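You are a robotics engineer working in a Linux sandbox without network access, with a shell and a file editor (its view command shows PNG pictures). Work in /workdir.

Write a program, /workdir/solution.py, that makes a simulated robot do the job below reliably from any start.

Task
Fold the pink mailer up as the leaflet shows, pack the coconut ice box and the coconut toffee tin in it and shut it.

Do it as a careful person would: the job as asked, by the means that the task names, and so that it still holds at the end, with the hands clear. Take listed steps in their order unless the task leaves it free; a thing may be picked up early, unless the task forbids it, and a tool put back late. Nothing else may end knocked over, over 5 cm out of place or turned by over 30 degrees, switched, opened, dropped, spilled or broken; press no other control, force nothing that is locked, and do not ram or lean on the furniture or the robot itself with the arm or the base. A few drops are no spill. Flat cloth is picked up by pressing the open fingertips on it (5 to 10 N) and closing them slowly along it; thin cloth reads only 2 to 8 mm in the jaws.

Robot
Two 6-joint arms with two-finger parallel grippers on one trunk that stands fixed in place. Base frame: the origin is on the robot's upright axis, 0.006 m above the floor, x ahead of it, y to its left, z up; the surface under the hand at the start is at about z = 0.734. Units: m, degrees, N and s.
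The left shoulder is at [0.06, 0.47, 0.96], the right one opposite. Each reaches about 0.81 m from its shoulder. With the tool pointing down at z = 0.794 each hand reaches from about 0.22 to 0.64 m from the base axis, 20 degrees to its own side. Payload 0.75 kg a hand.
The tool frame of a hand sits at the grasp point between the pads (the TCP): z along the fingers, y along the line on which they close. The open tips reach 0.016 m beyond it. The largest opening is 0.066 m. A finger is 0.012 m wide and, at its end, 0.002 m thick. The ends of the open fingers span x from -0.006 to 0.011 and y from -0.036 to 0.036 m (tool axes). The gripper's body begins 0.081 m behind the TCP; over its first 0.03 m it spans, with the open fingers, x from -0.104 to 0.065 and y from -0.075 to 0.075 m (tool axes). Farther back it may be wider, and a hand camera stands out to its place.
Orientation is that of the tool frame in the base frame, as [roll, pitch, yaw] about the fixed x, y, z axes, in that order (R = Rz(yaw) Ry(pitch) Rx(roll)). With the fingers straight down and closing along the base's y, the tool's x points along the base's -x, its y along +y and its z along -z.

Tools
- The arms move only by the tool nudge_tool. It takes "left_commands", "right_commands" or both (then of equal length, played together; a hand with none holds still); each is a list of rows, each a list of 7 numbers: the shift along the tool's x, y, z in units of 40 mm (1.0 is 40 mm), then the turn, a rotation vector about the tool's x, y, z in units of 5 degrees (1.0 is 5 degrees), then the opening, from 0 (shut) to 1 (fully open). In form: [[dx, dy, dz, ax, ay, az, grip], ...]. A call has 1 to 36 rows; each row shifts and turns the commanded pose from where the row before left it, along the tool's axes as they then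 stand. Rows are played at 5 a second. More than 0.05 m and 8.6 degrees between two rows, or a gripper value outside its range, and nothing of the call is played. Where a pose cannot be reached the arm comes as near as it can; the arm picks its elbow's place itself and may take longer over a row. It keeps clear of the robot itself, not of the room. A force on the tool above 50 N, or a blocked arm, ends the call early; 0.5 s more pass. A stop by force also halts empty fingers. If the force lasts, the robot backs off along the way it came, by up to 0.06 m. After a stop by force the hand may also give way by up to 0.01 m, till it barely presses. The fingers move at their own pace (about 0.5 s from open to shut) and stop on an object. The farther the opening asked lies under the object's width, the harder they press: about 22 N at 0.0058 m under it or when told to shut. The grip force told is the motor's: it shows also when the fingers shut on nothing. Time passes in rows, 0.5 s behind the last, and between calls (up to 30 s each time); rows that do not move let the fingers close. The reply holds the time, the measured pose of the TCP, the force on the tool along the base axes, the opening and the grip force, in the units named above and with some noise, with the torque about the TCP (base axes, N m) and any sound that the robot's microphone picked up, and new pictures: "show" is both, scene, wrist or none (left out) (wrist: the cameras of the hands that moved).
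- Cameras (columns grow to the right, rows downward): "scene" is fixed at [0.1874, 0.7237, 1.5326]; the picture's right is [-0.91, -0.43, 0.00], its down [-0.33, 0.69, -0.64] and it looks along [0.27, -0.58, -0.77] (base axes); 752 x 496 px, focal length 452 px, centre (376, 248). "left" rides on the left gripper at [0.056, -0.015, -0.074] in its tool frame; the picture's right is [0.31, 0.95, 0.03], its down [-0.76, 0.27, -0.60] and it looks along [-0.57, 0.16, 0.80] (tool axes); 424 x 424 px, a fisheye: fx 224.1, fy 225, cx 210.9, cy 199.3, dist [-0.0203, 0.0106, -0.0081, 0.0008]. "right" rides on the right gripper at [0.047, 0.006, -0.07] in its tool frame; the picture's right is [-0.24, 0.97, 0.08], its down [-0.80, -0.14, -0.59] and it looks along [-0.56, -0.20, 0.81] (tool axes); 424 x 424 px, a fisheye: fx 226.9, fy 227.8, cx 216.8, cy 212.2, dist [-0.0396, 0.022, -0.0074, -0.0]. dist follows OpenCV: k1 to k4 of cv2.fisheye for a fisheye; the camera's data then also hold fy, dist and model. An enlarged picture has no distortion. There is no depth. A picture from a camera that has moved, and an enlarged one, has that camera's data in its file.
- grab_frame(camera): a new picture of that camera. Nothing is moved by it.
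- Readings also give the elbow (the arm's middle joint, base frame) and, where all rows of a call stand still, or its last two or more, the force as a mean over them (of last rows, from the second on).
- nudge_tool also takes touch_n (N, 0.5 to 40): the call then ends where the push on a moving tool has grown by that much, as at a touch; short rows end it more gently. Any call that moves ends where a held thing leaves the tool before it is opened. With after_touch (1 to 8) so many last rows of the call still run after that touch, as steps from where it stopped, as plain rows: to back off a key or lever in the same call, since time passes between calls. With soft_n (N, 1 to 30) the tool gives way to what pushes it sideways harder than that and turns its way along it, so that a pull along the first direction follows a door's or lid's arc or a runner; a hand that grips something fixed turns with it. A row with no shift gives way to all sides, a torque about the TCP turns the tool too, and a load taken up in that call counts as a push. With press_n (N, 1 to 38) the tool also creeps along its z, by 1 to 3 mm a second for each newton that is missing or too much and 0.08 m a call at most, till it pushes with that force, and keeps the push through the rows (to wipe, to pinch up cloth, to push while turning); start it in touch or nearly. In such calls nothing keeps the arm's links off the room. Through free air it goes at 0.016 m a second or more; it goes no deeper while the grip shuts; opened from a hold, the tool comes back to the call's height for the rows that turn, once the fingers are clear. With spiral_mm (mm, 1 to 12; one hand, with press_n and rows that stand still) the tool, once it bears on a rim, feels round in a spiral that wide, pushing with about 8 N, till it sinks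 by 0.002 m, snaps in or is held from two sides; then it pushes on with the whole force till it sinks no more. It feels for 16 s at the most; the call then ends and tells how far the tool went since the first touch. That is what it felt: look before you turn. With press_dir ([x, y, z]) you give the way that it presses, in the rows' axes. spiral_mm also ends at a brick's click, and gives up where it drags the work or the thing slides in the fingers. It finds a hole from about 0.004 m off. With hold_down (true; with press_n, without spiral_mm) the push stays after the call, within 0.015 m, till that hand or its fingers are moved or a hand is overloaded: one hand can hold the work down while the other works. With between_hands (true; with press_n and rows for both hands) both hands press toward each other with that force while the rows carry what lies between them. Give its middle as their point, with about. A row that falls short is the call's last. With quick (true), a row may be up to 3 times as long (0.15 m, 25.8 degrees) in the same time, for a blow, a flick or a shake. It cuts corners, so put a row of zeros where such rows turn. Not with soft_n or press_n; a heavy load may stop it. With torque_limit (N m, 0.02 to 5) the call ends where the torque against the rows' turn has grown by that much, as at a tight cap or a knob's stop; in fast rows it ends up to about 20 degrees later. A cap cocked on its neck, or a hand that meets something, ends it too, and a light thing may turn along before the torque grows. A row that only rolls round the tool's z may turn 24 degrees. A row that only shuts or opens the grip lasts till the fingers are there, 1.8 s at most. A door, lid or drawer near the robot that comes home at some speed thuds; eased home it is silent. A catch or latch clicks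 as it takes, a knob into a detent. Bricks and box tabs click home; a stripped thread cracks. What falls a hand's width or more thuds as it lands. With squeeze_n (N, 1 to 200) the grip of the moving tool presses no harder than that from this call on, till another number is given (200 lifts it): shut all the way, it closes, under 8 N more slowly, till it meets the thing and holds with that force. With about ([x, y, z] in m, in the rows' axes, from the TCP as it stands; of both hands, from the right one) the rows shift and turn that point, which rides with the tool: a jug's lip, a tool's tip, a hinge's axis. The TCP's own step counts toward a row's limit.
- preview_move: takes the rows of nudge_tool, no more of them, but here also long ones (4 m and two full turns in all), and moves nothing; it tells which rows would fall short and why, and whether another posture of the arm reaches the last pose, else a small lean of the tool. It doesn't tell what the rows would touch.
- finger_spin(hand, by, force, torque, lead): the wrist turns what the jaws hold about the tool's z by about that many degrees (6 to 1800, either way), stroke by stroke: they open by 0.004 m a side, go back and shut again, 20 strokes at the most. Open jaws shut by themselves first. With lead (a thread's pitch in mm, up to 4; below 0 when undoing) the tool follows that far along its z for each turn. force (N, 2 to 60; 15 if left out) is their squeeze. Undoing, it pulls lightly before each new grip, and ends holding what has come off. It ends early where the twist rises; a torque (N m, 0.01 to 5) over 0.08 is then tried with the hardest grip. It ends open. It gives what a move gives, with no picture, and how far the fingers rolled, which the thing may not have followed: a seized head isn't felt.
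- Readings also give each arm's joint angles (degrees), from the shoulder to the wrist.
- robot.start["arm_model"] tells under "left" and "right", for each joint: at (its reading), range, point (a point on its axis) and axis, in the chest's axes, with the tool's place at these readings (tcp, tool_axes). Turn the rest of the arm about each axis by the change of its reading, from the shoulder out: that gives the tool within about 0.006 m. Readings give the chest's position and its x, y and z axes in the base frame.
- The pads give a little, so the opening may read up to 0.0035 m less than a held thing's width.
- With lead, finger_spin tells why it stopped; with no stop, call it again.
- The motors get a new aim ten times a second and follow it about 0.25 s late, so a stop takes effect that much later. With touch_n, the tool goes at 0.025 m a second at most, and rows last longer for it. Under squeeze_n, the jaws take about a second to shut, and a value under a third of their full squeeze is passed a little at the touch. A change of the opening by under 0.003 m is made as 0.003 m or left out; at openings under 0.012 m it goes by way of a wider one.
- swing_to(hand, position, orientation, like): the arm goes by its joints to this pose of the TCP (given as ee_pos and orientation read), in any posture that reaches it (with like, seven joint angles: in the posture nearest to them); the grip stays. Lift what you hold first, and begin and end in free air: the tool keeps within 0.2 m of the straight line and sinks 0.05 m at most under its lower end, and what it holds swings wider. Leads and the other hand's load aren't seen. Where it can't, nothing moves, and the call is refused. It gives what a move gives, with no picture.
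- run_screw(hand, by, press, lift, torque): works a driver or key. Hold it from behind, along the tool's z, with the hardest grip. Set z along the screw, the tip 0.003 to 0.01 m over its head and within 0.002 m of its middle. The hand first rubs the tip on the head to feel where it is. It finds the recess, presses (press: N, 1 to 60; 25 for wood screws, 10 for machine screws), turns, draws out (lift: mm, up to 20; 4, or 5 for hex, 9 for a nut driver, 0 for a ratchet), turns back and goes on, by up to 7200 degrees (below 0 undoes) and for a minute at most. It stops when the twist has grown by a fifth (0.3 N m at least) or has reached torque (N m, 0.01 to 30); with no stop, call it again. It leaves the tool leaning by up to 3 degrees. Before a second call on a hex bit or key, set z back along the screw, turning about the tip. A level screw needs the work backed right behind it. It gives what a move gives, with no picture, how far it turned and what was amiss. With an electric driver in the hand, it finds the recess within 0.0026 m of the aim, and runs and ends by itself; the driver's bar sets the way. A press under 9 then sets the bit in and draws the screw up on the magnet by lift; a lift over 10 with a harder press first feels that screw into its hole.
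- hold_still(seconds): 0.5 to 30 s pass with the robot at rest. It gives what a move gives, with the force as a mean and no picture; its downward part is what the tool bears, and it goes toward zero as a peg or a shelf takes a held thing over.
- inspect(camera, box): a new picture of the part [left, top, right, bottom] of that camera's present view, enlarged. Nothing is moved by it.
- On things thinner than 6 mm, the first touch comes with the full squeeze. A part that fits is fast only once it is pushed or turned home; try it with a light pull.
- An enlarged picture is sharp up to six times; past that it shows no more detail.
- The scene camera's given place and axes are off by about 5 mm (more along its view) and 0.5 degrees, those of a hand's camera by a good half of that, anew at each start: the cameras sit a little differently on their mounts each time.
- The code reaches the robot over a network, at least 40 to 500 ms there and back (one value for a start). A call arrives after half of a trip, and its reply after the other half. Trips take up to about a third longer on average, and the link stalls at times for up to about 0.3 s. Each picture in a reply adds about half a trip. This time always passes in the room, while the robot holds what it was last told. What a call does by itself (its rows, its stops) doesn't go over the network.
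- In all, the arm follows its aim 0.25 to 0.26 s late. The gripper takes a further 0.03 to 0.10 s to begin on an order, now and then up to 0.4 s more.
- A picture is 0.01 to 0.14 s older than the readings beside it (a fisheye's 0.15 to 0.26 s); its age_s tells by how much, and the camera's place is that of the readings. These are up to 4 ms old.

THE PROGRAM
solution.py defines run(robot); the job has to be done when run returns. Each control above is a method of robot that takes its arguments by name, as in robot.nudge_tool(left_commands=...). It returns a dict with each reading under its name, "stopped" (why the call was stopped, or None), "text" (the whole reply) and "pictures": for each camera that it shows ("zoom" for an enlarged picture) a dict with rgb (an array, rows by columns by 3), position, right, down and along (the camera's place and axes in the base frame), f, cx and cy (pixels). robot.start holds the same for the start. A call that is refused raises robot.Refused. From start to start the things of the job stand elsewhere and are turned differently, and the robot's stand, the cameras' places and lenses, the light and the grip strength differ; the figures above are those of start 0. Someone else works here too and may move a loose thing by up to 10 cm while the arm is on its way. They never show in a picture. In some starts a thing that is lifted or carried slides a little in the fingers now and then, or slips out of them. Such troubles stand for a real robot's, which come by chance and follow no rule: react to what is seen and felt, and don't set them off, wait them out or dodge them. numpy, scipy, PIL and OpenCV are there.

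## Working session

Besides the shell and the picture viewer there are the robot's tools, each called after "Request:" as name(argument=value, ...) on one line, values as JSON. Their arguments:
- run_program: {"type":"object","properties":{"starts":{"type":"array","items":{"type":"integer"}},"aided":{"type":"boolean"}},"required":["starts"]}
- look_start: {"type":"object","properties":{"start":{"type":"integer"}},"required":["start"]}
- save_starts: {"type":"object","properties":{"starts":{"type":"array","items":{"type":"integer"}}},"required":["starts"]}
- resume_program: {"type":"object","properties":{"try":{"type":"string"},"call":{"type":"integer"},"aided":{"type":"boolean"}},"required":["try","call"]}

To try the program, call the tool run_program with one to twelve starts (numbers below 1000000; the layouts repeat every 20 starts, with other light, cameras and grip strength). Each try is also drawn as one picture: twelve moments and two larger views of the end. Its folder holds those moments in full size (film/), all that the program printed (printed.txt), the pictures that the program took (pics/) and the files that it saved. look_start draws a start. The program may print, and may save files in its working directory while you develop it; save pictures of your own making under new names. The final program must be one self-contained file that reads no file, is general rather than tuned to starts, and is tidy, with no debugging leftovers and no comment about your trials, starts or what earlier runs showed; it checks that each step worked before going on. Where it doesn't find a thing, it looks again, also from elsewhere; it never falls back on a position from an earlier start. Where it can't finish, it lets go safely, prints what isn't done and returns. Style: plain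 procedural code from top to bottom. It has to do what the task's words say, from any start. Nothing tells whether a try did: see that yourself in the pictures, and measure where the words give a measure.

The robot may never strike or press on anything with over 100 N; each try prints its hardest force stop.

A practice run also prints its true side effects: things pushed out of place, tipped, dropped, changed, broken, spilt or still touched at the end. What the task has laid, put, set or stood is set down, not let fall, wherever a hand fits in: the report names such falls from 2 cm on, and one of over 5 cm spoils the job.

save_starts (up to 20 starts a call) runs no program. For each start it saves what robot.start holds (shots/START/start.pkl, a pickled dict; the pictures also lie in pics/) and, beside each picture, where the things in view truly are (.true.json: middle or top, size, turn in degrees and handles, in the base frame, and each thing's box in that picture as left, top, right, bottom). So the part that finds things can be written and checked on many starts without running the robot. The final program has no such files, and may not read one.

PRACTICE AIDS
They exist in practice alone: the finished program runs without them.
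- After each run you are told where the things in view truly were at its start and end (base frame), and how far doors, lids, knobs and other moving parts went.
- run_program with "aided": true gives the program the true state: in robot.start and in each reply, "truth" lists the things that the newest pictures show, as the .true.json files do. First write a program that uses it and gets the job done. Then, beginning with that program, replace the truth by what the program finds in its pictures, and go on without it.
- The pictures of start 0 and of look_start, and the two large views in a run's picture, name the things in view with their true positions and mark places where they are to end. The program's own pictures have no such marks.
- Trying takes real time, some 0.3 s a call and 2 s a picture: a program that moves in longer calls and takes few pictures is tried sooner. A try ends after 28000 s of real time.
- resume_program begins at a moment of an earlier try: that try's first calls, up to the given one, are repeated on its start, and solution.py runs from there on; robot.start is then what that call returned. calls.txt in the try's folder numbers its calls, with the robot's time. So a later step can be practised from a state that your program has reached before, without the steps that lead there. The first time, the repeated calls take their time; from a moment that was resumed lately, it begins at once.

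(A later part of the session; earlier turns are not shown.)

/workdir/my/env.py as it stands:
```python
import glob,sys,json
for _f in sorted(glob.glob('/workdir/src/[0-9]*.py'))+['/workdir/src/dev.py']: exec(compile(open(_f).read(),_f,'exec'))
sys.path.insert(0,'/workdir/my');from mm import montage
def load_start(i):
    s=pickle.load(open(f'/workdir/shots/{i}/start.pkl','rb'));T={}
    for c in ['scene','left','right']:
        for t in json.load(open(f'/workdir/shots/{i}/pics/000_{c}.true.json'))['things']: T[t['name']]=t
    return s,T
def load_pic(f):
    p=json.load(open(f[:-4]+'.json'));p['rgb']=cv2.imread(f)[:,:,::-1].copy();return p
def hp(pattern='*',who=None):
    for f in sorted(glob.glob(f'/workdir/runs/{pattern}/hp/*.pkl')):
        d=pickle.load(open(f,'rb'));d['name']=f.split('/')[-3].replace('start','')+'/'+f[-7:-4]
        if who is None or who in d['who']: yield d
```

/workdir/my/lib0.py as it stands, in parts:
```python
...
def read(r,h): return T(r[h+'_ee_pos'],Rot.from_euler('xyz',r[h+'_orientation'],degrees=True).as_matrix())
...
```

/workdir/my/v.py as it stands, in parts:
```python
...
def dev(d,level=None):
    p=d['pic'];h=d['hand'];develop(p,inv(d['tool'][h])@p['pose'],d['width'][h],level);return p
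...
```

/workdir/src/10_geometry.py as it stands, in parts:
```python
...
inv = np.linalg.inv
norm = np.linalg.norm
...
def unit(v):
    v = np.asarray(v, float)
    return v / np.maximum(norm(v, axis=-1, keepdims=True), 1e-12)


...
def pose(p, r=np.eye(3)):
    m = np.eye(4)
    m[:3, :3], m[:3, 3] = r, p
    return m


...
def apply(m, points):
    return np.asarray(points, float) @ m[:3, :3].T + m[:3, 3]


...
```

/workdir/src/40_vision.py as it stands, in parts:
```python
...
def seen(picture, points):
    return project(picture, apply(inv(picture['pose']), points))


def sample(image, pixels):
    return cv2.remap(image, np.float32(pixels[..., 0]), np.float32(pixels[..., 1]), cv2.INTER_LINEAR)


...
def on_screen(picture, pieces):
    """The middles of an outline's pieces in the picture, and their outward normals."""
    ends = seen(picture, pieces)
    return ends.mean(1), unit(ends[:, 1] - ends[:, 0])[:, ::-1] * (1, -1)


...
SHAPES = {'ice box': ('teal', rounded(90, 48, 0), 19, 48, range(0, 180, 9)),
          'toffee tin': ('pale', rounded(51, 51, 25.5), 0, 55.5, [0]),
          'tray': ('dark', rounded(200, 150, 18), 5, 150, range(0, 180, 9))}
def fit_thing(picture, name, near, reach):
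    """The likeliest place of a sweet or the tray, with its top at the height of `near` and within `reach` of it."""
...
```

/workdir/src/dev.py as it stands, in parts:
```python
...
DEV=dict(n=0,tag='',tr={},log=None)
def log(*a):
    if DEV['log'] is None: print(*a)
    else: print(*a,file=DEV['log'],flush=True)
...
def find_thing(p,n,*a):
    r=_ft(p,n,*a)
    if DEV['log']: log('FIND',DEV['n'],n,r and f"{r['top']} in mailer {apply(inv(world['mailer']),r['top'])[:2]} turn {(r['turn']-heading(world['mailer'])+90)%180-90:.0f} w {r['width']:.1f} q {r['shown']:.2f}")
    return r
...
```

```bash
cd /workdir; cat src/80_job.py src/dev.py; cat S T P; cat my/t9.py my/t3.py my/t10.py my/v.py
```

```text
# ---------------------------------------------------------------- holding the mailer

def let_go(hand):
    hold, arms[hand]['hold'] = arms[hand]['hold'], None
    if hold == 'blank':
        unpin_blank()
    elif hold == 'front wall':
        release_front_wall(hand)
    elif hold == 'side wall':
        unpin_box(hand)


def hold_blank(*loose):
    """The right hand holds the mailer down; gives the folds as the left camera then sees them."""
    before = world['mailer']
    if not arms['right']['hold']:
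        pin_blank()
        arms['right']['hold'] = 'blank'
    folds = look('left', *loose)
    check(distance_to(before) < 22, 'the mailer has moved')
    return folds


def hold_front_wall(side):
    other = OTHER[side]
    if arms[side]['hold'] != 'front wall':
        if arms[other]['hold'] == 'front wall':
            let_go(other)
        look(side)
        grip_front_wall(side)
        arms[side]['hold'] = 'front wall'
        let_go(other)
    check(1 < arms[side]['width'] < 4.5, 'the front wall is not in the jaws')


def slide_to(side, place, *work):
    """Slide the mailer by its front wall to where the next work (hand, waypoints) can be done, and keep hold."""
    hold_front_wall(side)
    goal = workable_place(place, *work) if work else free_place(*place)
    if distance_to(goal) > 8:
        carry(goal, side)
        hold_front_wall(side)


# ---------------------------------------------------------------- the steps of the job

def find_tray():
    locate('tray')
    park('right')


def lay_out_blank():
    look('left')
    x, y, turn, least_x = FOR_BACK_WALL
    farthest = world.setdefault('free up to', apply(world['mailer'], RIM)[..., 0].max())    # the leaflet is beyond
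    goal = free_place(np.clip(farthest - 310, least_x + 3, x), y, turn, least_x)
    for aside in (0, -2, 2, 0, -3.5, 3.5):
        if distance_to(goal) < 25:
            return
        shift_blank(goal, aside)
        look('left')
    check(distance_to(goal) < 25, 'the flat mailer does not come along')


def stand_wall(end):
    ear = 'left ' + end + ' ear'
    for attempt in range(6):
        folds = look('left', end, ear)
        world['folds'].update({name: folds[name] * (abs(folds[name]) > 8) for name in (end, ear)})
        if folds[end] > 58:
            world['folds'].update({end: 88, ear: 0})
            return
        if not arms['right']['hold']:
            if not any(world['folds'].values()):
                lay_out_blank()
            folds = hold_blank(end, ear)
        if folds[end] + folds[ear] < 28:
            lift_ear(end, 8 + attempt)
            world['folds'][ear] = 42
        else:
            raise_wall(end, world['folds'][end], folds[ear])
            world['folds'].update({end: 88, ear: 0})
            release_ear(end)
    raise RuntimeError(f'the {end} wall does not stand')


def make_room_in_front():
    """Draw the mailer away from the robot by the back wall's ear."""
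    x, y, turn, least_x = FOR_FRONT_WALL
    let_go('right')
    for attempt in range(4):
        folds = look('left', 'left back ear')
        if best_posture('left', wall_flip('front')[::3])[1] < 8:
            return
        goal, grip = free_place(x, y, turn - 4 * attempt, least_x), ear_grip('back', 90, 0)
        grip_ear('back', folds['back'], folds['left back ear'], *route_to(goal, grip))
        move('left', grip)
        carry(goal, 'left')
        release_ear('back')
    raise RuntimeError('the mailer does not come along')


def turn_in_ear(side, end):
    ear = side + ' ' + end + ' ear'
    if side == 'right':
        slide_to('left', FOR_RIGHT_EARS, side, ear_sweep(side, 'front')[:3])
        look('right', ear)
    else:
        if not arms['right']['hold'] or end == 'front':
            slide_to('left', FOR_LEFT_EARS, side, ear_sweep(side, 'front')[:3])
            let_go('left')
            look('left')
        hold_blank()
    fold_ear(side, end)
    world['folds'][ear] = 92
    check(look(side, ear)[ear] > 58, f'the {ear} sprang back')


def straighten_back_wall():
    hold_front_wall('left')
    square_back_wall('right')
    check(look('right')['back'] > 78, 'the back wall leans outward')


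def lock_side(side):
    panels = outer, top, inner = [side + ' ' + name for name in ('outer', 'top', 'inner')]
    for _ in range(4):
        hold_front_wall(OTHER[side])
        folds = look(side, *panels)
        if folds[outer] > 78:
            return
        if folds[top] + folds[inner] < 55:
            world['folds'].update(zip(panels, (84, 9, 7)))
            goal = free_place(*FOR_SIDES)
            raise_side(side, goal)
            if distance_to(goal) > 25:
                carry(goal, *HANDS)
                glance(side)
            bend_side(side)
        else:
            regain_side(side)
        world['folds'].update(zip(panels, (90, 85, 95)))
        roll_side(side)
        catch_tabs(side)
    raise RuntimeError(f'the {side} wall springs open')


def press_side_home(side):
    hold_front_wall(OTHER[side])
    seat_side(side)
    check(look(side, side + ' outer')[side + ' outer'] > 82, f'the {side} wall sprang open')


def stand_by_tray():
    slide_to('right', FOR_PACKING, 'right', [at((2, v, 12), side_axes(-v / 3, 28)) for v in (30, -30)])
    let_go('right')
    park('left')


def is_packed(name):
    return np.all(np.abs(apply(inv(world['mailer']), world[name]['outline'])[:, :2]) < (59, 78))


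def pack(name):
    look('right')
    park('right')
    for thing in ('tray', *SWEETS[SWEETS.index(name):][::-1]):
        locate(thing)
    if not is_packed(name):
        move_sweet(name)
        look('right')
        locate(name)
    check(is_packed(name), f'the {name} is not in the mailer')


def bend_tuck():
    slide_to('left', FOR_SHUTTING)
    if look('right', 'tuck')['tuck'] < 40:
        crease_tuck('right')
    world['folds']['tuck'] = 58
    check(look('right', 'tuck')['tuck'] > 40, 'the tuck flap sprang back')


def turn_in_wing(side):
    wing = side + ' wing'
    hold_front_wall(OTHER[side])
    angle = look(side, wing)[wing]
    if angle < 45:
        crease_wing(side, angle)
    fold_wing(side)
    world['folds'][wing] = 90
    check(look(side, wing, view=FROM_FRONT)[wing] > 79, f'the {wing} sprang back')


def shut_mailer():
    let_go('right')
    look('right', 'lid', 'tuck')
    pin_box('right')
    arms['right']['hold'] = 'side wall'
    folds = look('left', 'lid', 'tuck', view=FROM_SIDE if 'lid' in world['folds'] else FROM_ABOVE)
    tucked_in = folds['lid'] > 65 and folds['lid'] + folds['tuck'] > 160
    if tucked_in:
        approach('left', shifted(lid_top(70), z=70), lid_top(91))
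    else:
        world['folds'].update(lid=40, tuck=65)
        lead_tuck_in('left', np.clip(folds['lid'], 0, 50) * (folds['lid'] > 10))
    world['folds'].update(lid=90, tuck=90)
    press_lid('left', 18 if tucked_in else 10)
    let_go('right')
    check(any(look(hand, 'lid', 'tuck', view=FROM_SIDE)['lid'] > 75 for hand in ('right', 'left')),
          'the lid sprang open')


STEPS = (('find the mailer', calibrate),
         ('find the tray', find_tray),
         ('stand the back wall up', stand_wall, 'back'),
         ('make room for the front wall', make_room_in_front),
         ('stand the front wall up', stand_wall, 'front'),
         ('fold the left front ear in', turn_in_ear, 'left', 'front'),
         ('fold the left back ear in', turn_in_ear, 'left', 'back'),
         ('fold the right front ear in', turn_in_ear, 'right', 'front'),
         ('fold the right back ear in', turn_in_ear, 'right', 'back'),
         ('straighten the back wall', straighten_back_wall),
         ('fold the right walls', lock_side, 'right'),
         ('press the right walls home', press_side_home, 'right'),
         ('fold the left walls', lock_side, 'left'),
         ('press the left walls home', press_side_home, 'left'),
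         ('set the mailer ready for packing', stand_by_tray),
         ('pack the coconut ice box', pack, 'ice box'),
         ('pack the coconut toffee tin', pack, 'toffee tin'),
         ('fold the tuck flap', bend_tuck),
         ('fold the right wing in', turn_in_wing, 'right'),
         ('fold the left wing in', turn_in_wing, 'left'),
         ('shut the lid', shut_mailer))


def carry_out(title, step, *arguments):
    """Do a step; after a mishap both hands let go and it is begun anew. Tells whether it got done."""
    for _ in range(4):
        try:
            step(*arguments)
            return True
        except (RuntimeError, ValueError, cv2.error, world['robot'].Refused) as trouble:
            print(f'Trouble at "{title}": {trouble}.')
            for hand in sorted(HANDS, key=lambda hand: arms[hand]['hold'] is not None):
                withdraw(hand)
    return False


def start_up(robot):
    world.update(robot=robot, folds={}, clicks=0)
    for hand in HANDS:
        arms[hand] = make_arm(robot.start, hand)
        arms[hand]['camera'] = inv(read_pose(robot.start, hand)) @ told_camera(robot.start['pictures'][hand])
    take_readings(robot.start)
    for hand in HANDS:
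        swing(hand, PARK)


def run(robot):
    done = 0
    try:
        start_up(robot)
        while done < len(STEPS) and carry_out(*STEPS[done]):
            done += 1
        for hand in HANDS:
            park(hand)
    except (RuntimeError, robot.Refused) as trouble:
        print(f'Stopped: {trouble}.')
    if done < len(STEPS):
        print('Not done: ' + '; '.join(step[0] for step in STEPS[done:]) + '.')
    else:
        print('The mailer is folded, packed and shut.')
# ======== dev only
import pickle, time, copy, glob, types, traceback, os
np.set_printoptions(precision=1,suppress=True,linewidth=220)
DEV=dict(n=0,tag='',tr={},log=None)
def log(*a):
    if DEV['log'] is None: print(*a)
    else: print(*a,file=DEV['log'],flush=True)
NAMES={'front wall':'front','back wall':'back','tuck flap':'tuck','lid':'lid'}
for _s in SIDES: NAMES.update({_s+' outer wall':_s+' outer',_s+' inner wall':_s+' inner',_s+' wall top':_s+' top',_s+' lid wing':_s+' wing',_s+' front ear':_s+' front ear',_s+' back ear':_s+' back ear'})
def short(n): return n if ' ' not in n else ''.join(w[0] for w in n.split()).upper()
def fmt(f): return ' '.join(f'{short(k)}={f[k]:.0f}' for k in PANELS if k in f and abs(f[k])>.4)
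def note_truth(r):
    if 'truth' not in r: return
    t={x['name'].replace('pink mailer ',''):x for x in r['truth']};DEV['fresh']=list(t);DEV.setdefault('things',{}).update(t)
    f={NAMES[k]:v['now'] for k,v in t.items() if k in NAMES};DEV['tr'].update(f);m=t.get('pink mailer')
    if m: DEV['M']=pose(1000*np.array(m['centre'])-[0,0,1.5],rot_z(m['yaw']+90))
    s=f"{m and (m['centre'],m['yaw']+90,m['tilt'])} {fmt(f)}"
    if s!=DEV.get('last'): log('      T',DEV['n'],s)
    DEV['last']=s
def tipat(hand,finger=0,plan=False):
    a=arms[hand];X=forward(a,a['q'])[0] if plan else true_tool(hand)
    return apply(inv(world['mailer'])@X,(3,finger*a['width']/2,TIP))
def snap(step=False):
    if DEV.get('kept')==DEV['n']: return
    if step: DEV['kept']=DEV['n']
    if DEV['log']: pickle.dump((arms,{a:b for a,b in world.items() if a not in('robot','scene')},{a:b for a,b in world.get('scene',{}).items() if np.size(b)<20},DEV['tr'],DEV.get('M')),open(f"st/{DEV['n']}.pkl",'wb'))
def wrap(robot):
    DEV['log']=open('log.txt','w');os.makedirs('st',exist_ok=True)
    def mk(name):
        def f(**k):
            if name not in('nudge_tool','swing_to'): snap()
            r=getattr(robot,name)(**k);DEV['n']+=1
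            if name in('grab_frame','inspect'):
                note_truth(r);snap()
                if 'heard' in r['text']: log('   !',DEV['n'],name,re.findall('heard.*',r['text']))
            elif name!='preview_move':
                extra=[l for l in r['text'].split('\n') if not l.startswith(('left_','right_','clock','chest','left joints','right joints','stops so far'))]
                if extra and name=='nudge_tool' or r['stopped'] or 'heard' in r['text']: log('   !',DEV['n'],str(extra)[:230])
            return r
        return f
    return types.SimpleNamespace(start=robot.start,Refused=robot.Refused,**{n:mk(n) for n in('nudge_tool','swing_to','grab_frame','inspect','hold_still','preview_move')})
def resume(robot,run,n):
    r=wrap(robot);d=glob.glob(f'/workdir/runs/{run}*')[0]
    a,w,sc,DEV['tr'],DEV['M']=pickle.load(open(f'{d}/st/{n}.pkl','rb'));arms.update(a);world.update(w,robot=r,scene=sc);DEV['n']=n
    return r
_play=play
def play(paths,**o):
    snap()
    try: _play(paths,**o)
    finally:
      r=world['reply']
      for h in paths:
        if 'mailer' in world and not DEV.get('quiet'): log(DEV['n'],f"{r['clock']:.0f}s",[f.name for f in traceback.extract_stack() if f.name not in('play','move')][-1],h[0],tipat(h,plan=True),'err',tipat(h)-tipat(h,plan=True),'F',(world['mailer'][:3,:3].T@r[h+'_contact_force']).round().astype(int),f"w{arms[h]['width']:.1f}",arms[h]['read'].round().astype(int))
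    who=[f.name for f in traceback.extract_stack() if f.name not in('play','move')][-1]
    if who in SHOTS: h=list(paths)[-1];shot(tipat(h),250)
def shot(p=(0,0,30),size=260):
    c=world['scene'];p=p if world['mailer'][0,3] else (400,100,0);X=apply(inv(told_camera(c))@world['mailer'],p);u,v=np.clip(project(c,X),0,(752,496));s=size/X[2]*c['f']/2
    return world['robot'].inspect(camera='scene',box=[float(x) for x in(max(0,u-s*1.5),max(0,v-s),min(752,u+s*1.5),min(496,v+s))])['pictures']['zoom']
_run,_hp,_co,_tm,_ft,_gl,_wait=run,hand_picture,carry_out,track_mailer,find_thing,glance,wait
SHOTS=set()
def main(robot):
    world['scene']=robot.start['pictures']['scene'];_run(wrap(robot))
def from_step(robot,r,n,first,last=99):
    resume(robot,r,n)
    for s in STEPS[first:last]:
        if not carry_out(*s): break
def run(robot):
    try: main(robot)
    except Exception as e: log('ABORT',repr(e),[(f.name,f.lineno) for f in traceback.extract_tb(e.__traceback__)][-5:]);shot()
def carry_out(title,step,*a):
    def f(*a):
        snap(True);log('STEP',[s[0] for s in STEPS].index(title),'at',DEV['n'],title)
        try: step(*a)
        except Exception as e: log('TROUBLE',DEV['n'],repr(e),[f.name for f in traceback.extract_tb(e.__traceback__)][1:5]);shot((0,0,60),400);raise
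        if step is calibrate:
            for x in arms.values(): log('  cal',len(x['views']),x['zero'],x['mount'])
            if 'M' in DEV: world['M0']=world['mailer']@inv(DEV['M'])
            log('CAL',twist(DEV.get('M',np.eye(4)),world['mailer']),round(solve_calibration(),2))
    return _co(title,f,*a)
def wait(s):
    _wait(s)
    if s>=5: shot((0,0,60),330)
def off(m): return twist(world['M0']@DEV['M'],m)[[0,1,5]] if 'M0' in world else ''
def track_mailer(p,m,f,loose):
    o=_tm(p,m,f,loose)
    if DEV['log']: log('LOOK',DEV['n'],np.r_[o[0][:2,3],heading(o[0])],'moved',twist(m,o[0])[[0,1,5]],'off',off(o[0]),o[2],round(o[3],2),' '.join(f'{short(k)}={o[1][k]:.0f}' for k in {'back',*loose}))
    return o
def glance(h):
    m=world['mailer'];r=_gl(h);log('GLANCE',DEV['n'],r,'before',off(m),'after',off(world['mailer']),'moved',twist(m,world['mailer'])[[0,1,5]]);return r
def find_thing(p,n,*a):
    r=_ft(p,n,*a)
    if DEV['log']: log('FIND',DEV['n'],n,r and f"{r['top']} in mailer {apply(inv(world['mailer']),r['top'])[:2]} turn {(r['turn']-heading(world['mailer'])+90)%180-90:.0f} w {r['width']:.1f} q {r['shown']:.2f}")
    return r
def hand_picture(hand):
    p=_hp(hand);os.makedirs('hp',exist_ok=True);fresh=DEV.get('fresh',[]);who=[f.name for f in traceback.extract_stack()]
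    pickle.dump(dict(pic={k:v for k,v in p.items() if k not in('maps','votes','usable','light')},hand=hand,who=who[-7:],things=DEV.get('things'),fresh=fresh,tr=DEV['tr'],M=DEV.get('M'),tool={h:true_tool(h) for h in HANDS},width={h:arms[h]['width'] for h in HANDS},world={a:b for a,b in world.items() if a not in('robot','scene','reply')},panels=()),open(f"hp/{DEV['n']:03d}.pkl",'wb'))
    return p
#!/usr/bin/env python3
# S run: troubles, repeats and the end state of each start of a run
import sys,glob,re,collections
NORM=dict(shift_blank=2,lift_ear=2,raise_wall=2,fold_ear=4,raise_side=2,regain_side=0,fold_wing=2,crease_tuck=1,shut_lid=1,grip_sweet=2,lower_sweet=2,square_back_wall=1,seat_side=2,make_room_in_front=1)
for d in sorted(glob.glob(f'/workdir/runs/{sys.argv[1]}*')):
    L=open(d+'/log.txt').read().split('\n');c=collections.Counter();last='';tr={};roll=0;looks=0;low=0;fin={}
    for l in L:
        m=re.match(r'\d+ \d+s (\w+)',l)
        if m:
            c[m.group(1)]+=m.group(1)!=last;last=m.group(1);roll+=last=='roll_side'
        if l.startswith('LOOK'): last='';looks+=1;low+=float(re.search(r' \d+ ([\d.]+) \w+=',l).group(1))<.75
        if l.startswith('      T'): tr.update(re.findall(r'(\w+)=(-?\d+)',l))
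        m=re.match(r'FIND \d+ (\w+).*in mailer \[(.*?)\] turn (\S+)',l)
        if m: fin[m.group(1)]=' '.join(m.group(2).split())+' '+m.group(3)*(m.group(1)=='ice')
    print('==',d[-11:].strip('s/'),[l.split()[-1] for l in L if l.startswith('CAL')],{k:c[k] for k in NORM if c[k]!=NORM[k]},'roll',roll,'looks',looks,low,'ice',fin.get('ice'),'tin',fin.get('toffee'),' '.join(f'{k}={v}' for k,v in tr.items() if abs(int(v)-90)>4))
    for l in L:
        if re.match(r'TROUBLE|ABORT| +!',l) and 'left the tool' not in l and "['heard: click, click']" not in l: print('  ',l[:190])
#!/usr/bin/env python3
# T start from to [run]: compact log; truth lines show only what changed
import sys,glob,re
a=sys.argv;d=sorted(glob.glob(f'/workdir/runs/{a[4] if len(a)>4 else ""}*_start{a[1]}'))[-1];lo,hi=int(a[2]),int(a[3]);n=0;st={};pose=None
import os;only=os.environ.get('O')
for l in open(d+'/log.txt'):
    l=re.sub(r'\s+',' ',l).replace('[ ','[').replace(' ]',']').strip();m=re.match(r'(?:T |! |LOOK |FIND |STEP \d+ at )?(\d+) ',l)
    if m: n=int(m.group(1))
    if l.startswith('T '):
        p=re.search(r'\(\[(.*?)\], (.*?), (.*?)\)',l);o=''
        if p:
            q=[round(1000*float(x)) for x in p.group(1).split(',')][:2]+[round(float(p.group(2))),round(float(p.group(3)))]
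            if pose is None or max(abs(x-y) for x,y in zip(q,pose))>1: o=f'@{q[0]},{q[1]},{q[2]}'+(f' tilt{q[3]}' if q[3] else '');pose=q
        for k,v in re.findall(r'(\w+)=(-?\d+)',l):
            if abs(st.get(k,0)-int(v))>2: o+=f' {k}={v}';st[k]=int(v)
        l=f'  T{n} {o}' if o else ''
    elif l.startswith('LOOK') and not os.environ.get('K'): l=''
    else:
        m=re.match(r'(\d+) \d+s (\w+) (\w) \[(.*?)\] err \[(.*?)\] F \[(.*?)\] (w\S+) (.*)',l)
        if m:
            f=lambda s:' '.join(str(round(float(x))) for x in s.split());big=max(abs(float(x)) for x in m.group(5).split())>3.5
            l=f'{m.group(1)} {m.group(2)} {m.group(3)} [{f(m.group(4))}] e[{f(m.group(5))}] F[{m.group(6)}] {m.group(7)}'+(' '+m.group(8) if os.environ.get('J') else '')
            if only and not big: l=''
    if l and lo<=n<=hi: print(l[:170])
#!/bin/bash
# P run_start from to [cols width kind]: montage of the pictures taken in calls from..to
cd /workdir; python3 - "$@" <<'E'
import sys,glob,re;sys.path.insert(0,'my');from mm import montage
a=sys.argv;d=glob.glob('runs/'+a[1])[0];kind=a[6] if len(a)>6 else 'zoom'
calls=[int(re.match(r'\s*(\d+)',l).group(1)) for l in open(d+'/calls.txt') if re.search('inspect|grab_frame',l)]
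f=sorted(x for x in glob.glob(d+'/pics/*.png') if not x.split('/')[-1].startswith('000'));calls=calls[-len(f):]
s=[(c,x) for c,x in zip(calls,f) if int(a[2])<=c<=int(a[3]) and re.search(kind,x.split('/')[-1])];print([c for c,x in s])
montage([x for c,x in s],'my/a.png',int(a[4]) if len(a)>4 else 4,int(a[5]) if len(a)>5 else 380)
E
exec(open('/workdir/my/v.py').read())
_fo=fit_outline
def fit_outline(p,c,o,*a):
    r=_fo(p,c,o,*a);DEV['fit']=r;DEV['px']=on_screen(p,o(r[0])(r[0]));return r
ims=[]
def vote(p,c): return cv2.cvtColor(np.uint8(127+127*np.clip(p['maps'][c]/.2,-1,1)),cv2.COLOR_GRAY2BGR)
for run,n in (('047_start29',457),('074_start71',463),('051_start42',484),('074_start62',415)):
    d=pickle.load(open(f'/workdir/runs/{run}/hp/{n}.pkl','rb'));p=dev(d,(0,0));w=d['world']
    r=find_thing(p,'toffee tin',np.r_[w['toffee tin']['top'][:2],w['mailer'][2,3]+22.5],40);print(DEV['fit'][0].round(2).tolist(),DEV['fit'][3])
    im=p['rgb'][:,:,::-1].copy();px,nn=DEV['px'];ds,fo=colour_edges(p,'pale',px,nn,3)
    c=np.int32(px.mean(0));h=int(np.ptp(px,axis=0).max())
    for q,f in zip(px+3*nn,fo): im[int(q[1]),int(q[0])]=(0,255,0) if f else (0,0,255)
    ims.append(np.vstack([cv2.resize(x[max(0,c[1]-h):c[1]+h,max(0,c[0]-h):c[0]+h],(300,300)) for x in(im,vote(p,'pale'))]))
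cv2.imwrite('/workdir/my/a.png',np.hstack(ims))
exec(open('/workdir/my/v.py').read())
from multiprocessing import Pool
cv2.setNumThreads(1)
TN={'ice box':'coconut ice box','toffee tin':'coconut toffee tin','tray':'black sweets tray'}
_fo=fit_outline
def fit_outline(*a):
    r=_fo(*a);DEV['fit']=r;return r
def job(run):
    rng=np.random.default_rng(0);out=[]
    for l in open(f'/workdir/runs/{run}/log.txt'):
        m=re.match(r'FIND (\d+) (ice box|toffee tin|tray) (None)?',l)
        if not m: continue
        name=m.group(2);d=pickle.load(open(f'/workdir/runs/{run}/hp/{int(m.group(1)):03d}.pkl','rb'));d['name']=run.replace('start','')+'/'+m.group(1)
        if TN[name] not in d['fresh'] or name not in sys.argv: continue
        p=dev(d,(0,0));w=d['world'];t=d['things'][TN[name]]
        c=apply(w['M0'],1000*np.array(t['centre']));c[2]=w['mailer'][2,3]+(12 if name=='tray' else 22.5);h=d['who'][-2][0]=='h'
        for k in range(2):
            r=find_thing(p,name,c+np.r_[rng.uniform(-1,1,2)*(20,80)[k],0],*((35,110) if h else (35,100,220)));x,_,n,s=DEV['fit']
            out.append((name,h,d['name'],m.group(3),r and norm((r['top']-c)[:2]),r and r['width']-1000*min(t['size'][:2]),x[7],s,n/len(SHAPES[name][1]),max(t['size'])))
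    return out
if __name__=='__main__':
    R=sum(Pool(2).map(job,sorted({k[0] for k in pickle.load(open('/workdir/my/looks.pkl','rb'))})),[])
    for name in TN:
      for h in (0,1):
        Q=[r for r in R if r[0]==name and r[1]==h];A=np.array([r[4:] for r in Q if r[4] is not None])
        if len(Q): print(name,h,len(Q),len(A),'min',A.min(0).round(3).tolist(),'mean',A.mean(0).round(2).tolist(),'max',A.max(0).round(3).tolist())
        for r in Q:
            if r[4] is None or r[4]>6.5 or r[7]<.8: print('   ',r[2],r[3],[x and round(float(x),2) for x in r[4:]])
exec(open('/workdir/my/v.py').read())
from multiprocessing import Pool
cv2.setNumThreads(1)
def collect():
    G={};S=set()
    for run in sorted(glob.glob('/workdir/runs/0[4-9]*_start*'))[::-1]:
        st=run.split('start')[1]
        if st in S or not os.path.exists(run+'/log.txt') or run.split('/')[-1]<'047': continue
        t=open(run+'/log.txt').read()
        if 'STEP 0' not in t or 'STEP 12' not in t: continue
        S.add(st)
        for l in t.split('\n'):
            m=re.match(r'LOOK (\d+) \[(.*?)\].* (\d+) ([\d.]+) (\w+=.*)',l)
            if not m: continue
            f=f'{run}/hp/{int(m.group(1)):03d}.pkl';h=pickle.load(open(f,'rb'))['hand']
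            G.setdefault((run.split('/')[-1],h),[]).append((f,float(m.group(4)),re.findall(r'(\w+)=',m.group(5))))
    return G
if not os.path.exists('/workdir/my/looks.pkl'): pickle.dump(collect(),open('/workdir/my/looks.pkl','wb'))
G=pickle.load(open('/workdir/my/looks.pkl','rb'))
K=sorted(G,key=lambda k:np.mean(sorted(x[1] for x in G[k])[:6]))
if __name__=='__main__' and len(sys.argv)==1:
    print(len(K),[(k[0][-2:]+k[1][0],round(float(np.mean(sorted(x[1] for x in G[k])[:6])),2)) for k in K[:24]])
    ims=[]
    for k in K[:10]:
        f=sorted(G[k],key=lambda x:x[1])[1][0];d=pickle.load(open(f,'rb'));p=dev(d,d['pic']['pink_level']);w=d['world'];world.update(w)
        M,fo,c,s=track_mailer(p,w['mailer'],w['folds'],[])
        sm=cv2.GaussianBlur(p['rgb'].astype(np.float32),(0,0),.8);r,g,b=np.log(sm+8).transpose(2,0,1)
        t=np.percentile((r-g)[(p['light']>.6)&(p['votes']['pink']<-.9)],75)
        g2=lambda a:cv2.cvtColor(np.uint8(127+127*np.clip(a,-1,1)),cv2.COLOR_GRAY2BGR)
        ims.append(cv2.resize(np.hstack([overlay(p,M,fo,f'{k[0][-2:]}{k[1][0]} {s:.2f}',1),g2(p['votes']['pink']),g2((r-g-t-.1)/.1)])[:340],None,fx=.66,fy=.66,interpolation=cv2.INTER_AREA))
    cv2.imwrite('/workdir/my/a.png',np.vstack([np.hstack(ims[i:i+2]) for i in range(0,len(ims),2)]))
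exec(open('/workdir/my/env.py').read())
def dev(d,level=None):
    p=d['pic'];h=d['hand'];develop(p,inv(d['tool'][h])@p['pose'],d['width'][h],level);return p
def levels(run):
    import re
    st=run.split('start')[1];L={'left':[],'right':[]}
    for d in hp('*start'+st,'calibration_view'): L[d['hand']].append(dev(d)['pink_level'])
    return {h:np.median(v) for h,v in L.items()}
def overlay(p,m,f,txt='',zoom=2):
    im=cv2.resize(p['rgb'][:,:,::-1],None,fx=zoom,fy=zoom,interpolation=cv2.INTER_CUBIC)
    for c in cv2.findContours(np.uint8(p['usable']['teal']),0,1)[0]: cv2.polylines(im,[c*zoom],True,(255,120,0),1)
    if m is not None:
        px,n=on_screen(p,apply(m,folded(f,*mailer_outline(p,m,f))));ds,fo=colour_edges(p,'pink',px,n,3)
        for q,dd,ff in zip(px,ds,fo): cv2.circle(im,tuple(np.int32((q+.5)*zoom*16-8).tolist()),20,(0,255,0) if ff and abs(dd)<1.2 else (0,255,255) if ff else (0,0,255),-1,16,4)
    cv2.putText(im,txt,(4,14*zoom),0,.5*zoom,(0,255,255),zoom);return im
_T={}
def tints_of(d):
    if 'tints' in d['pic']: return d['pic']['tints']
    run=d['name'].split('/')[0].replace('_','_start');k=(run,d['hand'])
    if k not in _T: _T[k]=np.median([dev(x)['tints'] for x in hp(run,'calibrate') if x['hand']==d['hand']] or [(d['pic']['pink_level'],.3)],0)
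    return _T[k]
```

```bash
cd /workdir; grep FIND runs/081_start102/log.txt | head -14; cat > my/t11.py <<'E'
exec(open('/workdir/my/v.py').read())
_fo=fit_outline
def fit_outline(p,c,o,*a):
    r=_fo(p,c,o,*a);DEV['fit']=r;DEV['px']=on_screen(p,o(r[0])(r[0]));return r
ims=[]
def vote(p,c): return cv2.cvtColor(np.uint8(127+127*np.clip(p['maps'][c]/.06,-1,1)),cv2.COLOR_GRAY2BGR)
run=sys.argv[1]
for n in sys.argv[2:]:
    d=pickle.load(open(f'/workdir/runs/{run}/hp/{n}.pkl','rb'));p=dev(d,(0,0));w=d['world']
    im=p['rgb'][:,:,::-1].copy()
    for reach,col in ((35,(0,0,255)),(100,(0,255,0)),(220,(255,0,0))):
        r=fit_thing(p,'toffee tin',np.r_[w['tray']['top'][:2],w['mailer'][2,3]+22.5],reach);print(n,reach,r is not None,DEV['fit'][0].round(2).tolist(),DEV['fit'][2:])
        px,nn=DEV['px']
        for q in px: cv2.circle(im,(int(q[0]),int(q[1])),1,col,-1)
    ims.append(np.vstack([im,vote(p,'pale')]))
cv2.imwrite('/workdir/my/a.png',np.hstack(ims))
E
```

```text
FIND 61 tray [589.7 -33.6 756.1] in mailer [ -62.7 -336.9] turn 67 w 159.4 q 0.90
FIND 343 tray [589.4 -34.1 756.1] in mailer [ 235.5 -108.6] turn -75 w 158.1 q 0.99
FIND 346 toffee tin None
FIND 349 toffee tin None
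FIND 352 toffee tin None
FIND 355 toffee tin None
FIND 358 toffee tin None
FIND 361 toffee tin None
FIND 374 tray [590.  -34.2 756.1] in mailer [ 236.1 -109.1] turn -75 w 158.2 q 0.99
FIND 377 toffee tin None
FIND 380 toffee tin None
FIND 383 toffee tin None
FIND 386 toffee tin None
FIND 389 toffee tin None
```

```bash
cd /workdir; python3 my/t11.py 081_start102 346 349 355 361
```

```text
346 35 False [0.86, 2.84, 0.0, 0.0, 0.0, 0.0, -0.09, 0.0] (np.int64(19), np.float64(0.5277777777777778))
346 100 False [0.86, 2.84, 0.0, 0.0, 0.0, 0.0, -0.09, 0.0] (np.int64(19), np.float64(0.5277777777777778))
346 220 False [0.86, 2.84, 0.0, 0.0, 0.0, 0.0, -0.09, 0.0] (np.int64(19), np.float64(0.5277777777777778))
349 35 False [0.67, 2.51, 0.0, 0.0, 0.0, 0.0, -0.1, 0.0] (np.int64(21), np.float64(0.5833333333333334))
349 100 False [0.67, 2.51, 0.0, 0.0, 0.0, 0.0, -0.1, 0.0] (np.int64(21), np.float64(0.5833333333333334))
349 220 False [0.67, 2.51, 0.0, 0.0, 0.0, 0.0, -0.1, 0.0] (np.int64(21), np.float64(0.5833333333333334))
355 35 False [0.81, 2.12, 0.0, 0.0, 0.0, 0.0, -0.1, 0.0] (np.int64(19), np.float64(0.5277777777777778))
355 100 False [0.81, 2.12, 0.0, 0.0, 0.0, 0.0, -0.1, 0.0] (np.int64(19), np.float64(0.5277777777777778))
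355 220 False [0.81, 2.12, 0.0, 0.0, 0.0, 0.0, -0.1, 0.0] (np.int64(19), np.float64(0.5277777777777778))
361 35 True [-1.28, 2.65, 0.0, 0.0, 0.0, 0.0, 0.02, 0.0] (np.int64(36), np.float64(1.0))
361 100 True [-1.28, 2.65, 0.0, 0.0, 0.0, 0.0, 0.02, 0.0] (np.int64(36), np.float64(1.0))
361 220 True [-1.28, 2.65, 0.0, 0.0, 0.0, 0.0, 0.02, 0.0] (np.int64(36), np.float64(1.0))
```

View /workdir/my/a.png

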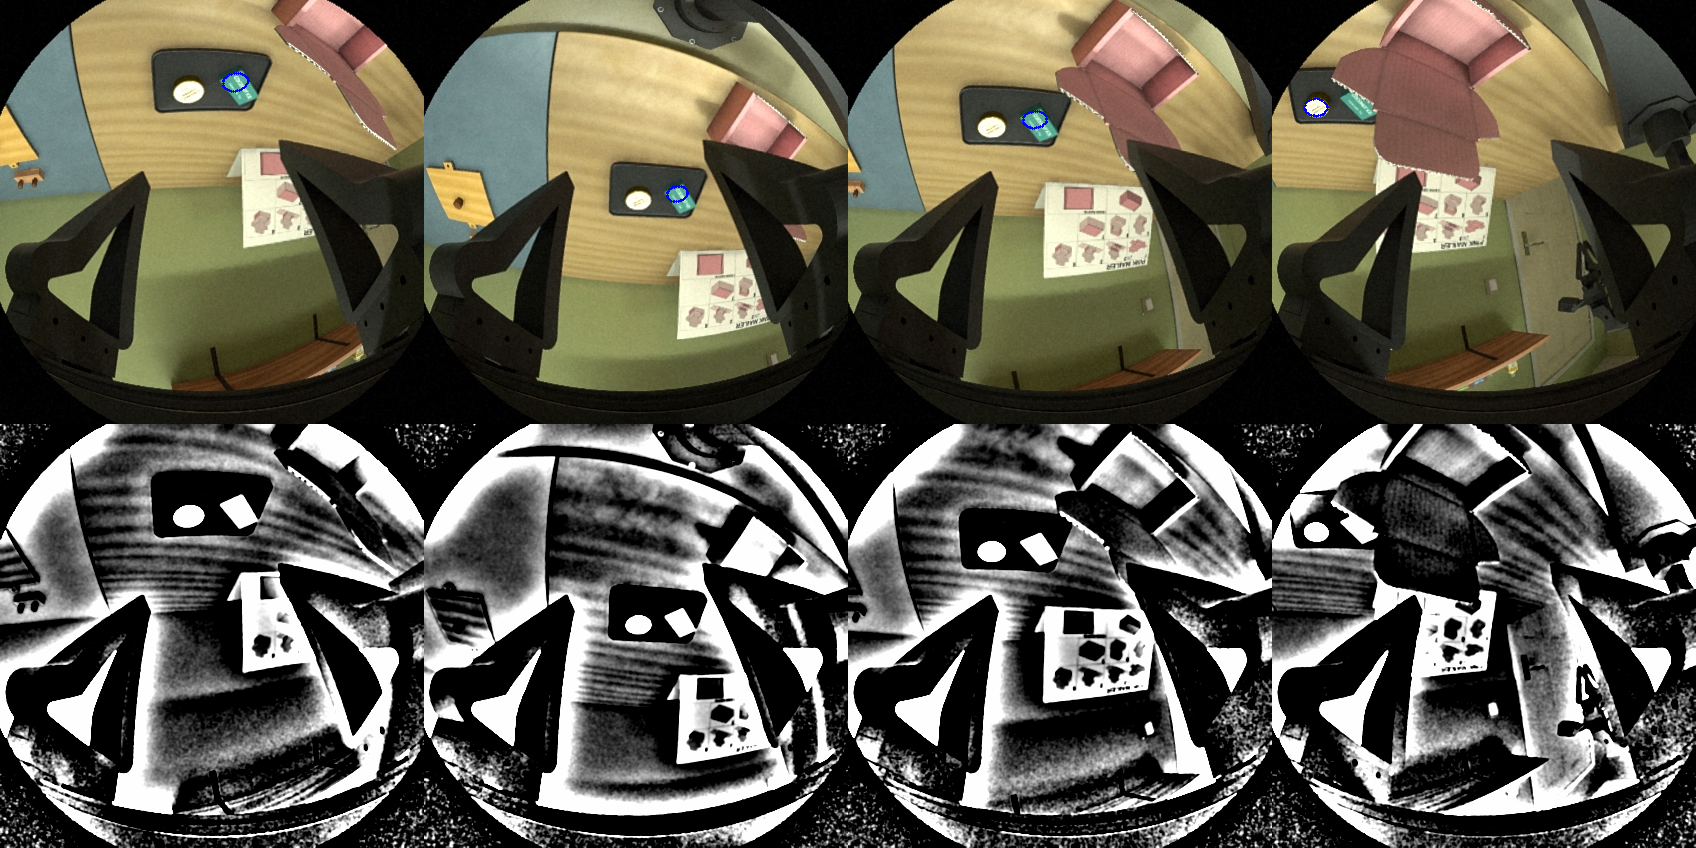

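```bash
cd /workdir; cat > my/t12.py <<'E'
exec(open('/workdir/my/v.py').read())
d=pickle.load(open(f'/workdir/runs/081_start102/hp/346.pkl','rb'));p=dev(d,(0,0));w=d['world']
colour, top, depth, width, turns = SHAPES['toffee tin']
frame=pose(np.r_[w['tray']['top'][:2],w['mailer'][2,3]+22.5]);step=5+width//25;reach=100
pieces=top
points, eye = pieces.mean(1), apply(inv(frame), p['pose'][:3, 3])
outward = 0.8 * step * unit(np.cross(pieces[:, 1] - pieces[:, 0], points - eye) * (1, 1, 0))
probes, signs = np.vstack([points - outward, points + outward]), np.repeat((1, -1), len(points))
steps = step * np.arange(-(reach // step), reach // step + 1)
shifts = np.stack(np.meshgrid(steps, steps, 0), -1).reshape(-1, 3)
px=seen(p, apply(frame, probes) + shifts[:, None])
sc=(sample(p['votes'][colour],px)*signs).mean(1)
for i in np.argsort(-sc)[:8]: print(shifts[i],round(float(sc[i]),2))
print(d['things']['coconut toffee tin'],d['things']['coconut ice box'])
im=cv2.resize(np.vstack([p['rgb'][50:130,150:280,::-1],cv2.cvtColor(np.uint8(127+127*p['votes']['pale']),8)[50:130,150:280]]),None,fx=5,fy=5)
cv2.imwrite('/workdir/my/a.png',im)
E
python3 my/t12.py
```

```text
[-28.  35.   0.] 0.73
[-7. 70.  0.] 0.68
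[ 28. -28.   0.] 0.65
[ 28. -35.   0.] 0.65
[ 21. -35.   0.] 0.64
[ 21. -28.   0.] 0.62
[-28.  42.   0.] 0.6
[ 35. -28.   0.] 0.57
{'name': 'coconut toffee tin', 'centre': [0.608, -0.065, 0.76], 'size': [0.058, 0.058, 0.02], 'yaw': -32.0, 'tilt': 0, 'foot_top_z': [0.75, 0.769]} {'name': 'coconut ice box', 'centre': [0.564, 0.02, 0.759], 'size': [0.083, 0.044, 0.02], 'yaw': 59.0, 'tilt': 0, 'foot_top_z': [0.75, 0.769]}
```

View /workdir/my/a.png

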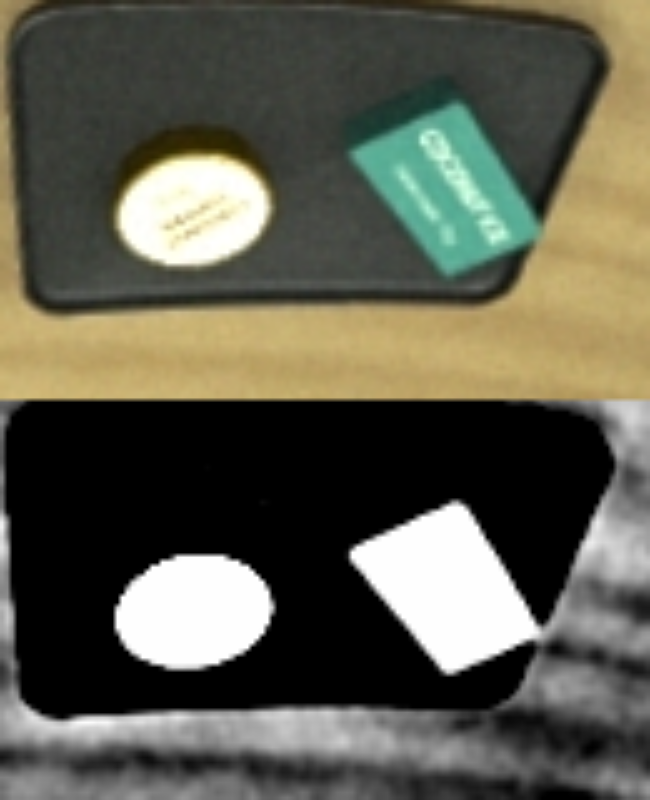

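```bash
cd /workdir; nproc; cat my/env.py; cat > my/t13.py <<'E'
exec(open('/workdir/my/v.py').read())
from multiprocessing import Pool
cv2.setNumThreads(1)
def variants(p):
    smooth = cv2.GaussianBlur(p['rgb'].astype(np.float32), (0, 0), 0.8)
    red, green, blue = np.log(smooth + 8).transpose(2, 0, 1);clear=p['usable']['pale']
    a=np.minimum(green,blue);b=np.minimum(a,red);B=lambda x,s=16:cv2.GaussianBlur(x,(0,0),s)
    mx=lambda x,k:B(cv2.dilate(x,np.ones((k,k))),k/4)
    return dict(cur=(a-B(a)-.1)/2.5,min3=(b-B(b)-.1)/2.5,mixed=(b-.6*B(b)-.4*np.percentile(b[clear>0],99.8)+.07)/3,
      lin=(np.exp(b)/B(np.exp(b))-1.1)/2.5, mid=(b-.5*B(b)-.5*mx(b,21)-.02)/2.5, mid2=(b-.4*B(b)-.6*mx(b,21))/2.5)
def job(run):
    rng=np.random.default_rng(0);out=[];name='toffee tin';seen_=0
    for l in open(run+'/log.txt'):
        m=re.match(r'FIND (\d+) (toffee tin)',l)
        if not m: continue
        seen_+=1
        if seen_>8: break
        d=pickle.load(open(f'{run}/hp/{int(m.group(1)):03d}.pkl','rb'));nm=run.split('/')[-1].replace('start','')+'/'+m.group(1)
        if 'coconut toffee tin' not in d['fresh'] or 'M0' not in d['world']: continue
        p=dev(d,(0,0));w=d['world'];t=d['things']['coconut toffee tin']
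        c=apply(w['M0'],1000*np.array(t['centre']));c[2]=w['mailer'][2,3]+22.5;h=d['who'][-2][0]=='h'
        for k in range(2):
            near=c+np.r_[rng.uniform(-1,1,2)*(20,80)[k],0]
            for v,im in variants(p).items():
                p['maps']['pale']=np.float32(im);p['votes']['pale']=np.float32(np.clip(im/.06,-1,1)*p['usable']['pale'])
                r=find_thing(p,name,near,*((35,110) if h else (35,100,220)))
                out.append((v,k,h,nm,r and norm((r['top']-c)[:2]),r and r['width']-1000*min(t['size'][:2]),r and r['shown']))
    return out
if __name__=='__main__':
    runs={}
    for run in sorted(glob.glob('/workdir/runs/0[4-9]*_start*')):
        if run.split('/')[-1]>='047' and os.path.exists(run+'/log.txt') and 'STEP 0' in open(run+'/log.txt').read(): runs[run.split('start')[1]]=run
    R=sum(Pool(2).map(job,sorted(runs.values())),[]);pickle.dump(R,open('/workdir/my/t13.pkl','wb'))
    for v in dict.fromkeys(r[0] for r in R):
        Q=[r for r in R if r[0]==v];A=np.array([r[4:] for r in Q if r[4] is not None and r[4]<9])
        print(v,len(Q),len(A),'mean',A.mean(0).round(2).tolist(),'sd',A.std(0).round(2).tolist(),'miss',[(r[3],r[1]) for r in Q if r[4] is None],'false',[(r[3],r[1],round(r[4]),round(r[6],2)) for r in Q if r[4] and r[4]>=9])
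E
time OMP_NUM_THREADS=1 python3 my/t13.py
```

```text
2
import glob,sys,json
for _f in sorted(glob.glob('/workdir/src/[0-9]*.py'))+['/workdir/src/dev.py']: exec(compile(open(_f).read(),_f,'exec'))
sys.path.insert(0,'/workdir/my');from mm import montage
def load_start(i):
    s=pickle.load(open(f'/workdir/shots/{i}/start.pkl','rb'));T={}
    for c in ['scene','left','right']:
        for t in json.load(open(f'/workdir/shots/{i}/pics/000_{c}.true.json'))['things']: T[t['name']]=t
    return s,T
def load_pic(f):
    p=json.load(open(f[:-4]+'.json'));p['rgb']=cv2.imread(f)[:,:,::-1].copy();return p
def hp(pattern='*',who=None):
    for f in sorted(glob.glob(f'/workdir/runs/{pattern}/hp/*.pkl')):
        d=pickle.load(open(f,'rb'));d['name']=f.split('/')[-3].replace('start','')+'/'+f[-7:-4]
        if who is None or who in d['who']: yield d
cur 530 525 mean [1.71, 0.23, 0.99] sd [0.91, 0.95, 0.04] miss [('047_29/457', 0), ('047_29/457', 1), ('047_29/460', 1)] false [('081_102/358', 0, 106, np.float64(0.67)), ('081_102/358', 1, 106, np.float64(0.67))]
min3 530 524 mean [1.72, 0.23, 0.99] sd [0.91, 0.95, 0.04] miss [('047_29/457', 0), ('047_29/457', 1), ('047_29/460', 0), ('047_29/460', 1), ('081_102/358', 0), ('081_102/358', 1)] false []
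mixed 530 527 mean [1.72, 0.23, 0.98] sd [0.91, 0.93, 0.05] miss [('047_29/457', 1), ('081_102/358', 0), ('081_102/358', 1)] false []
lin 530 528 mean [1.74, -0.84, 0.99] sd [0.95, 1.22, 0.03] miss [('081_102/358', 0), ('081_102/358', 1)] false []
mid 530 528 mean [1.71, 0.19, 0.98] sd [0.91, 0.93, 0.05] miss [('081_102/358', 0), ('081_102/358', 1)] false []
mid2 530 528 mean [1.71, 0.18, 0.98] sd [0.91, 0.93, 0.05] miss [('081_102/358', 0), ('081_102/358', 1)] false []
real	1m45.645s
user	3m11.204s
sys	0m8.928s
```

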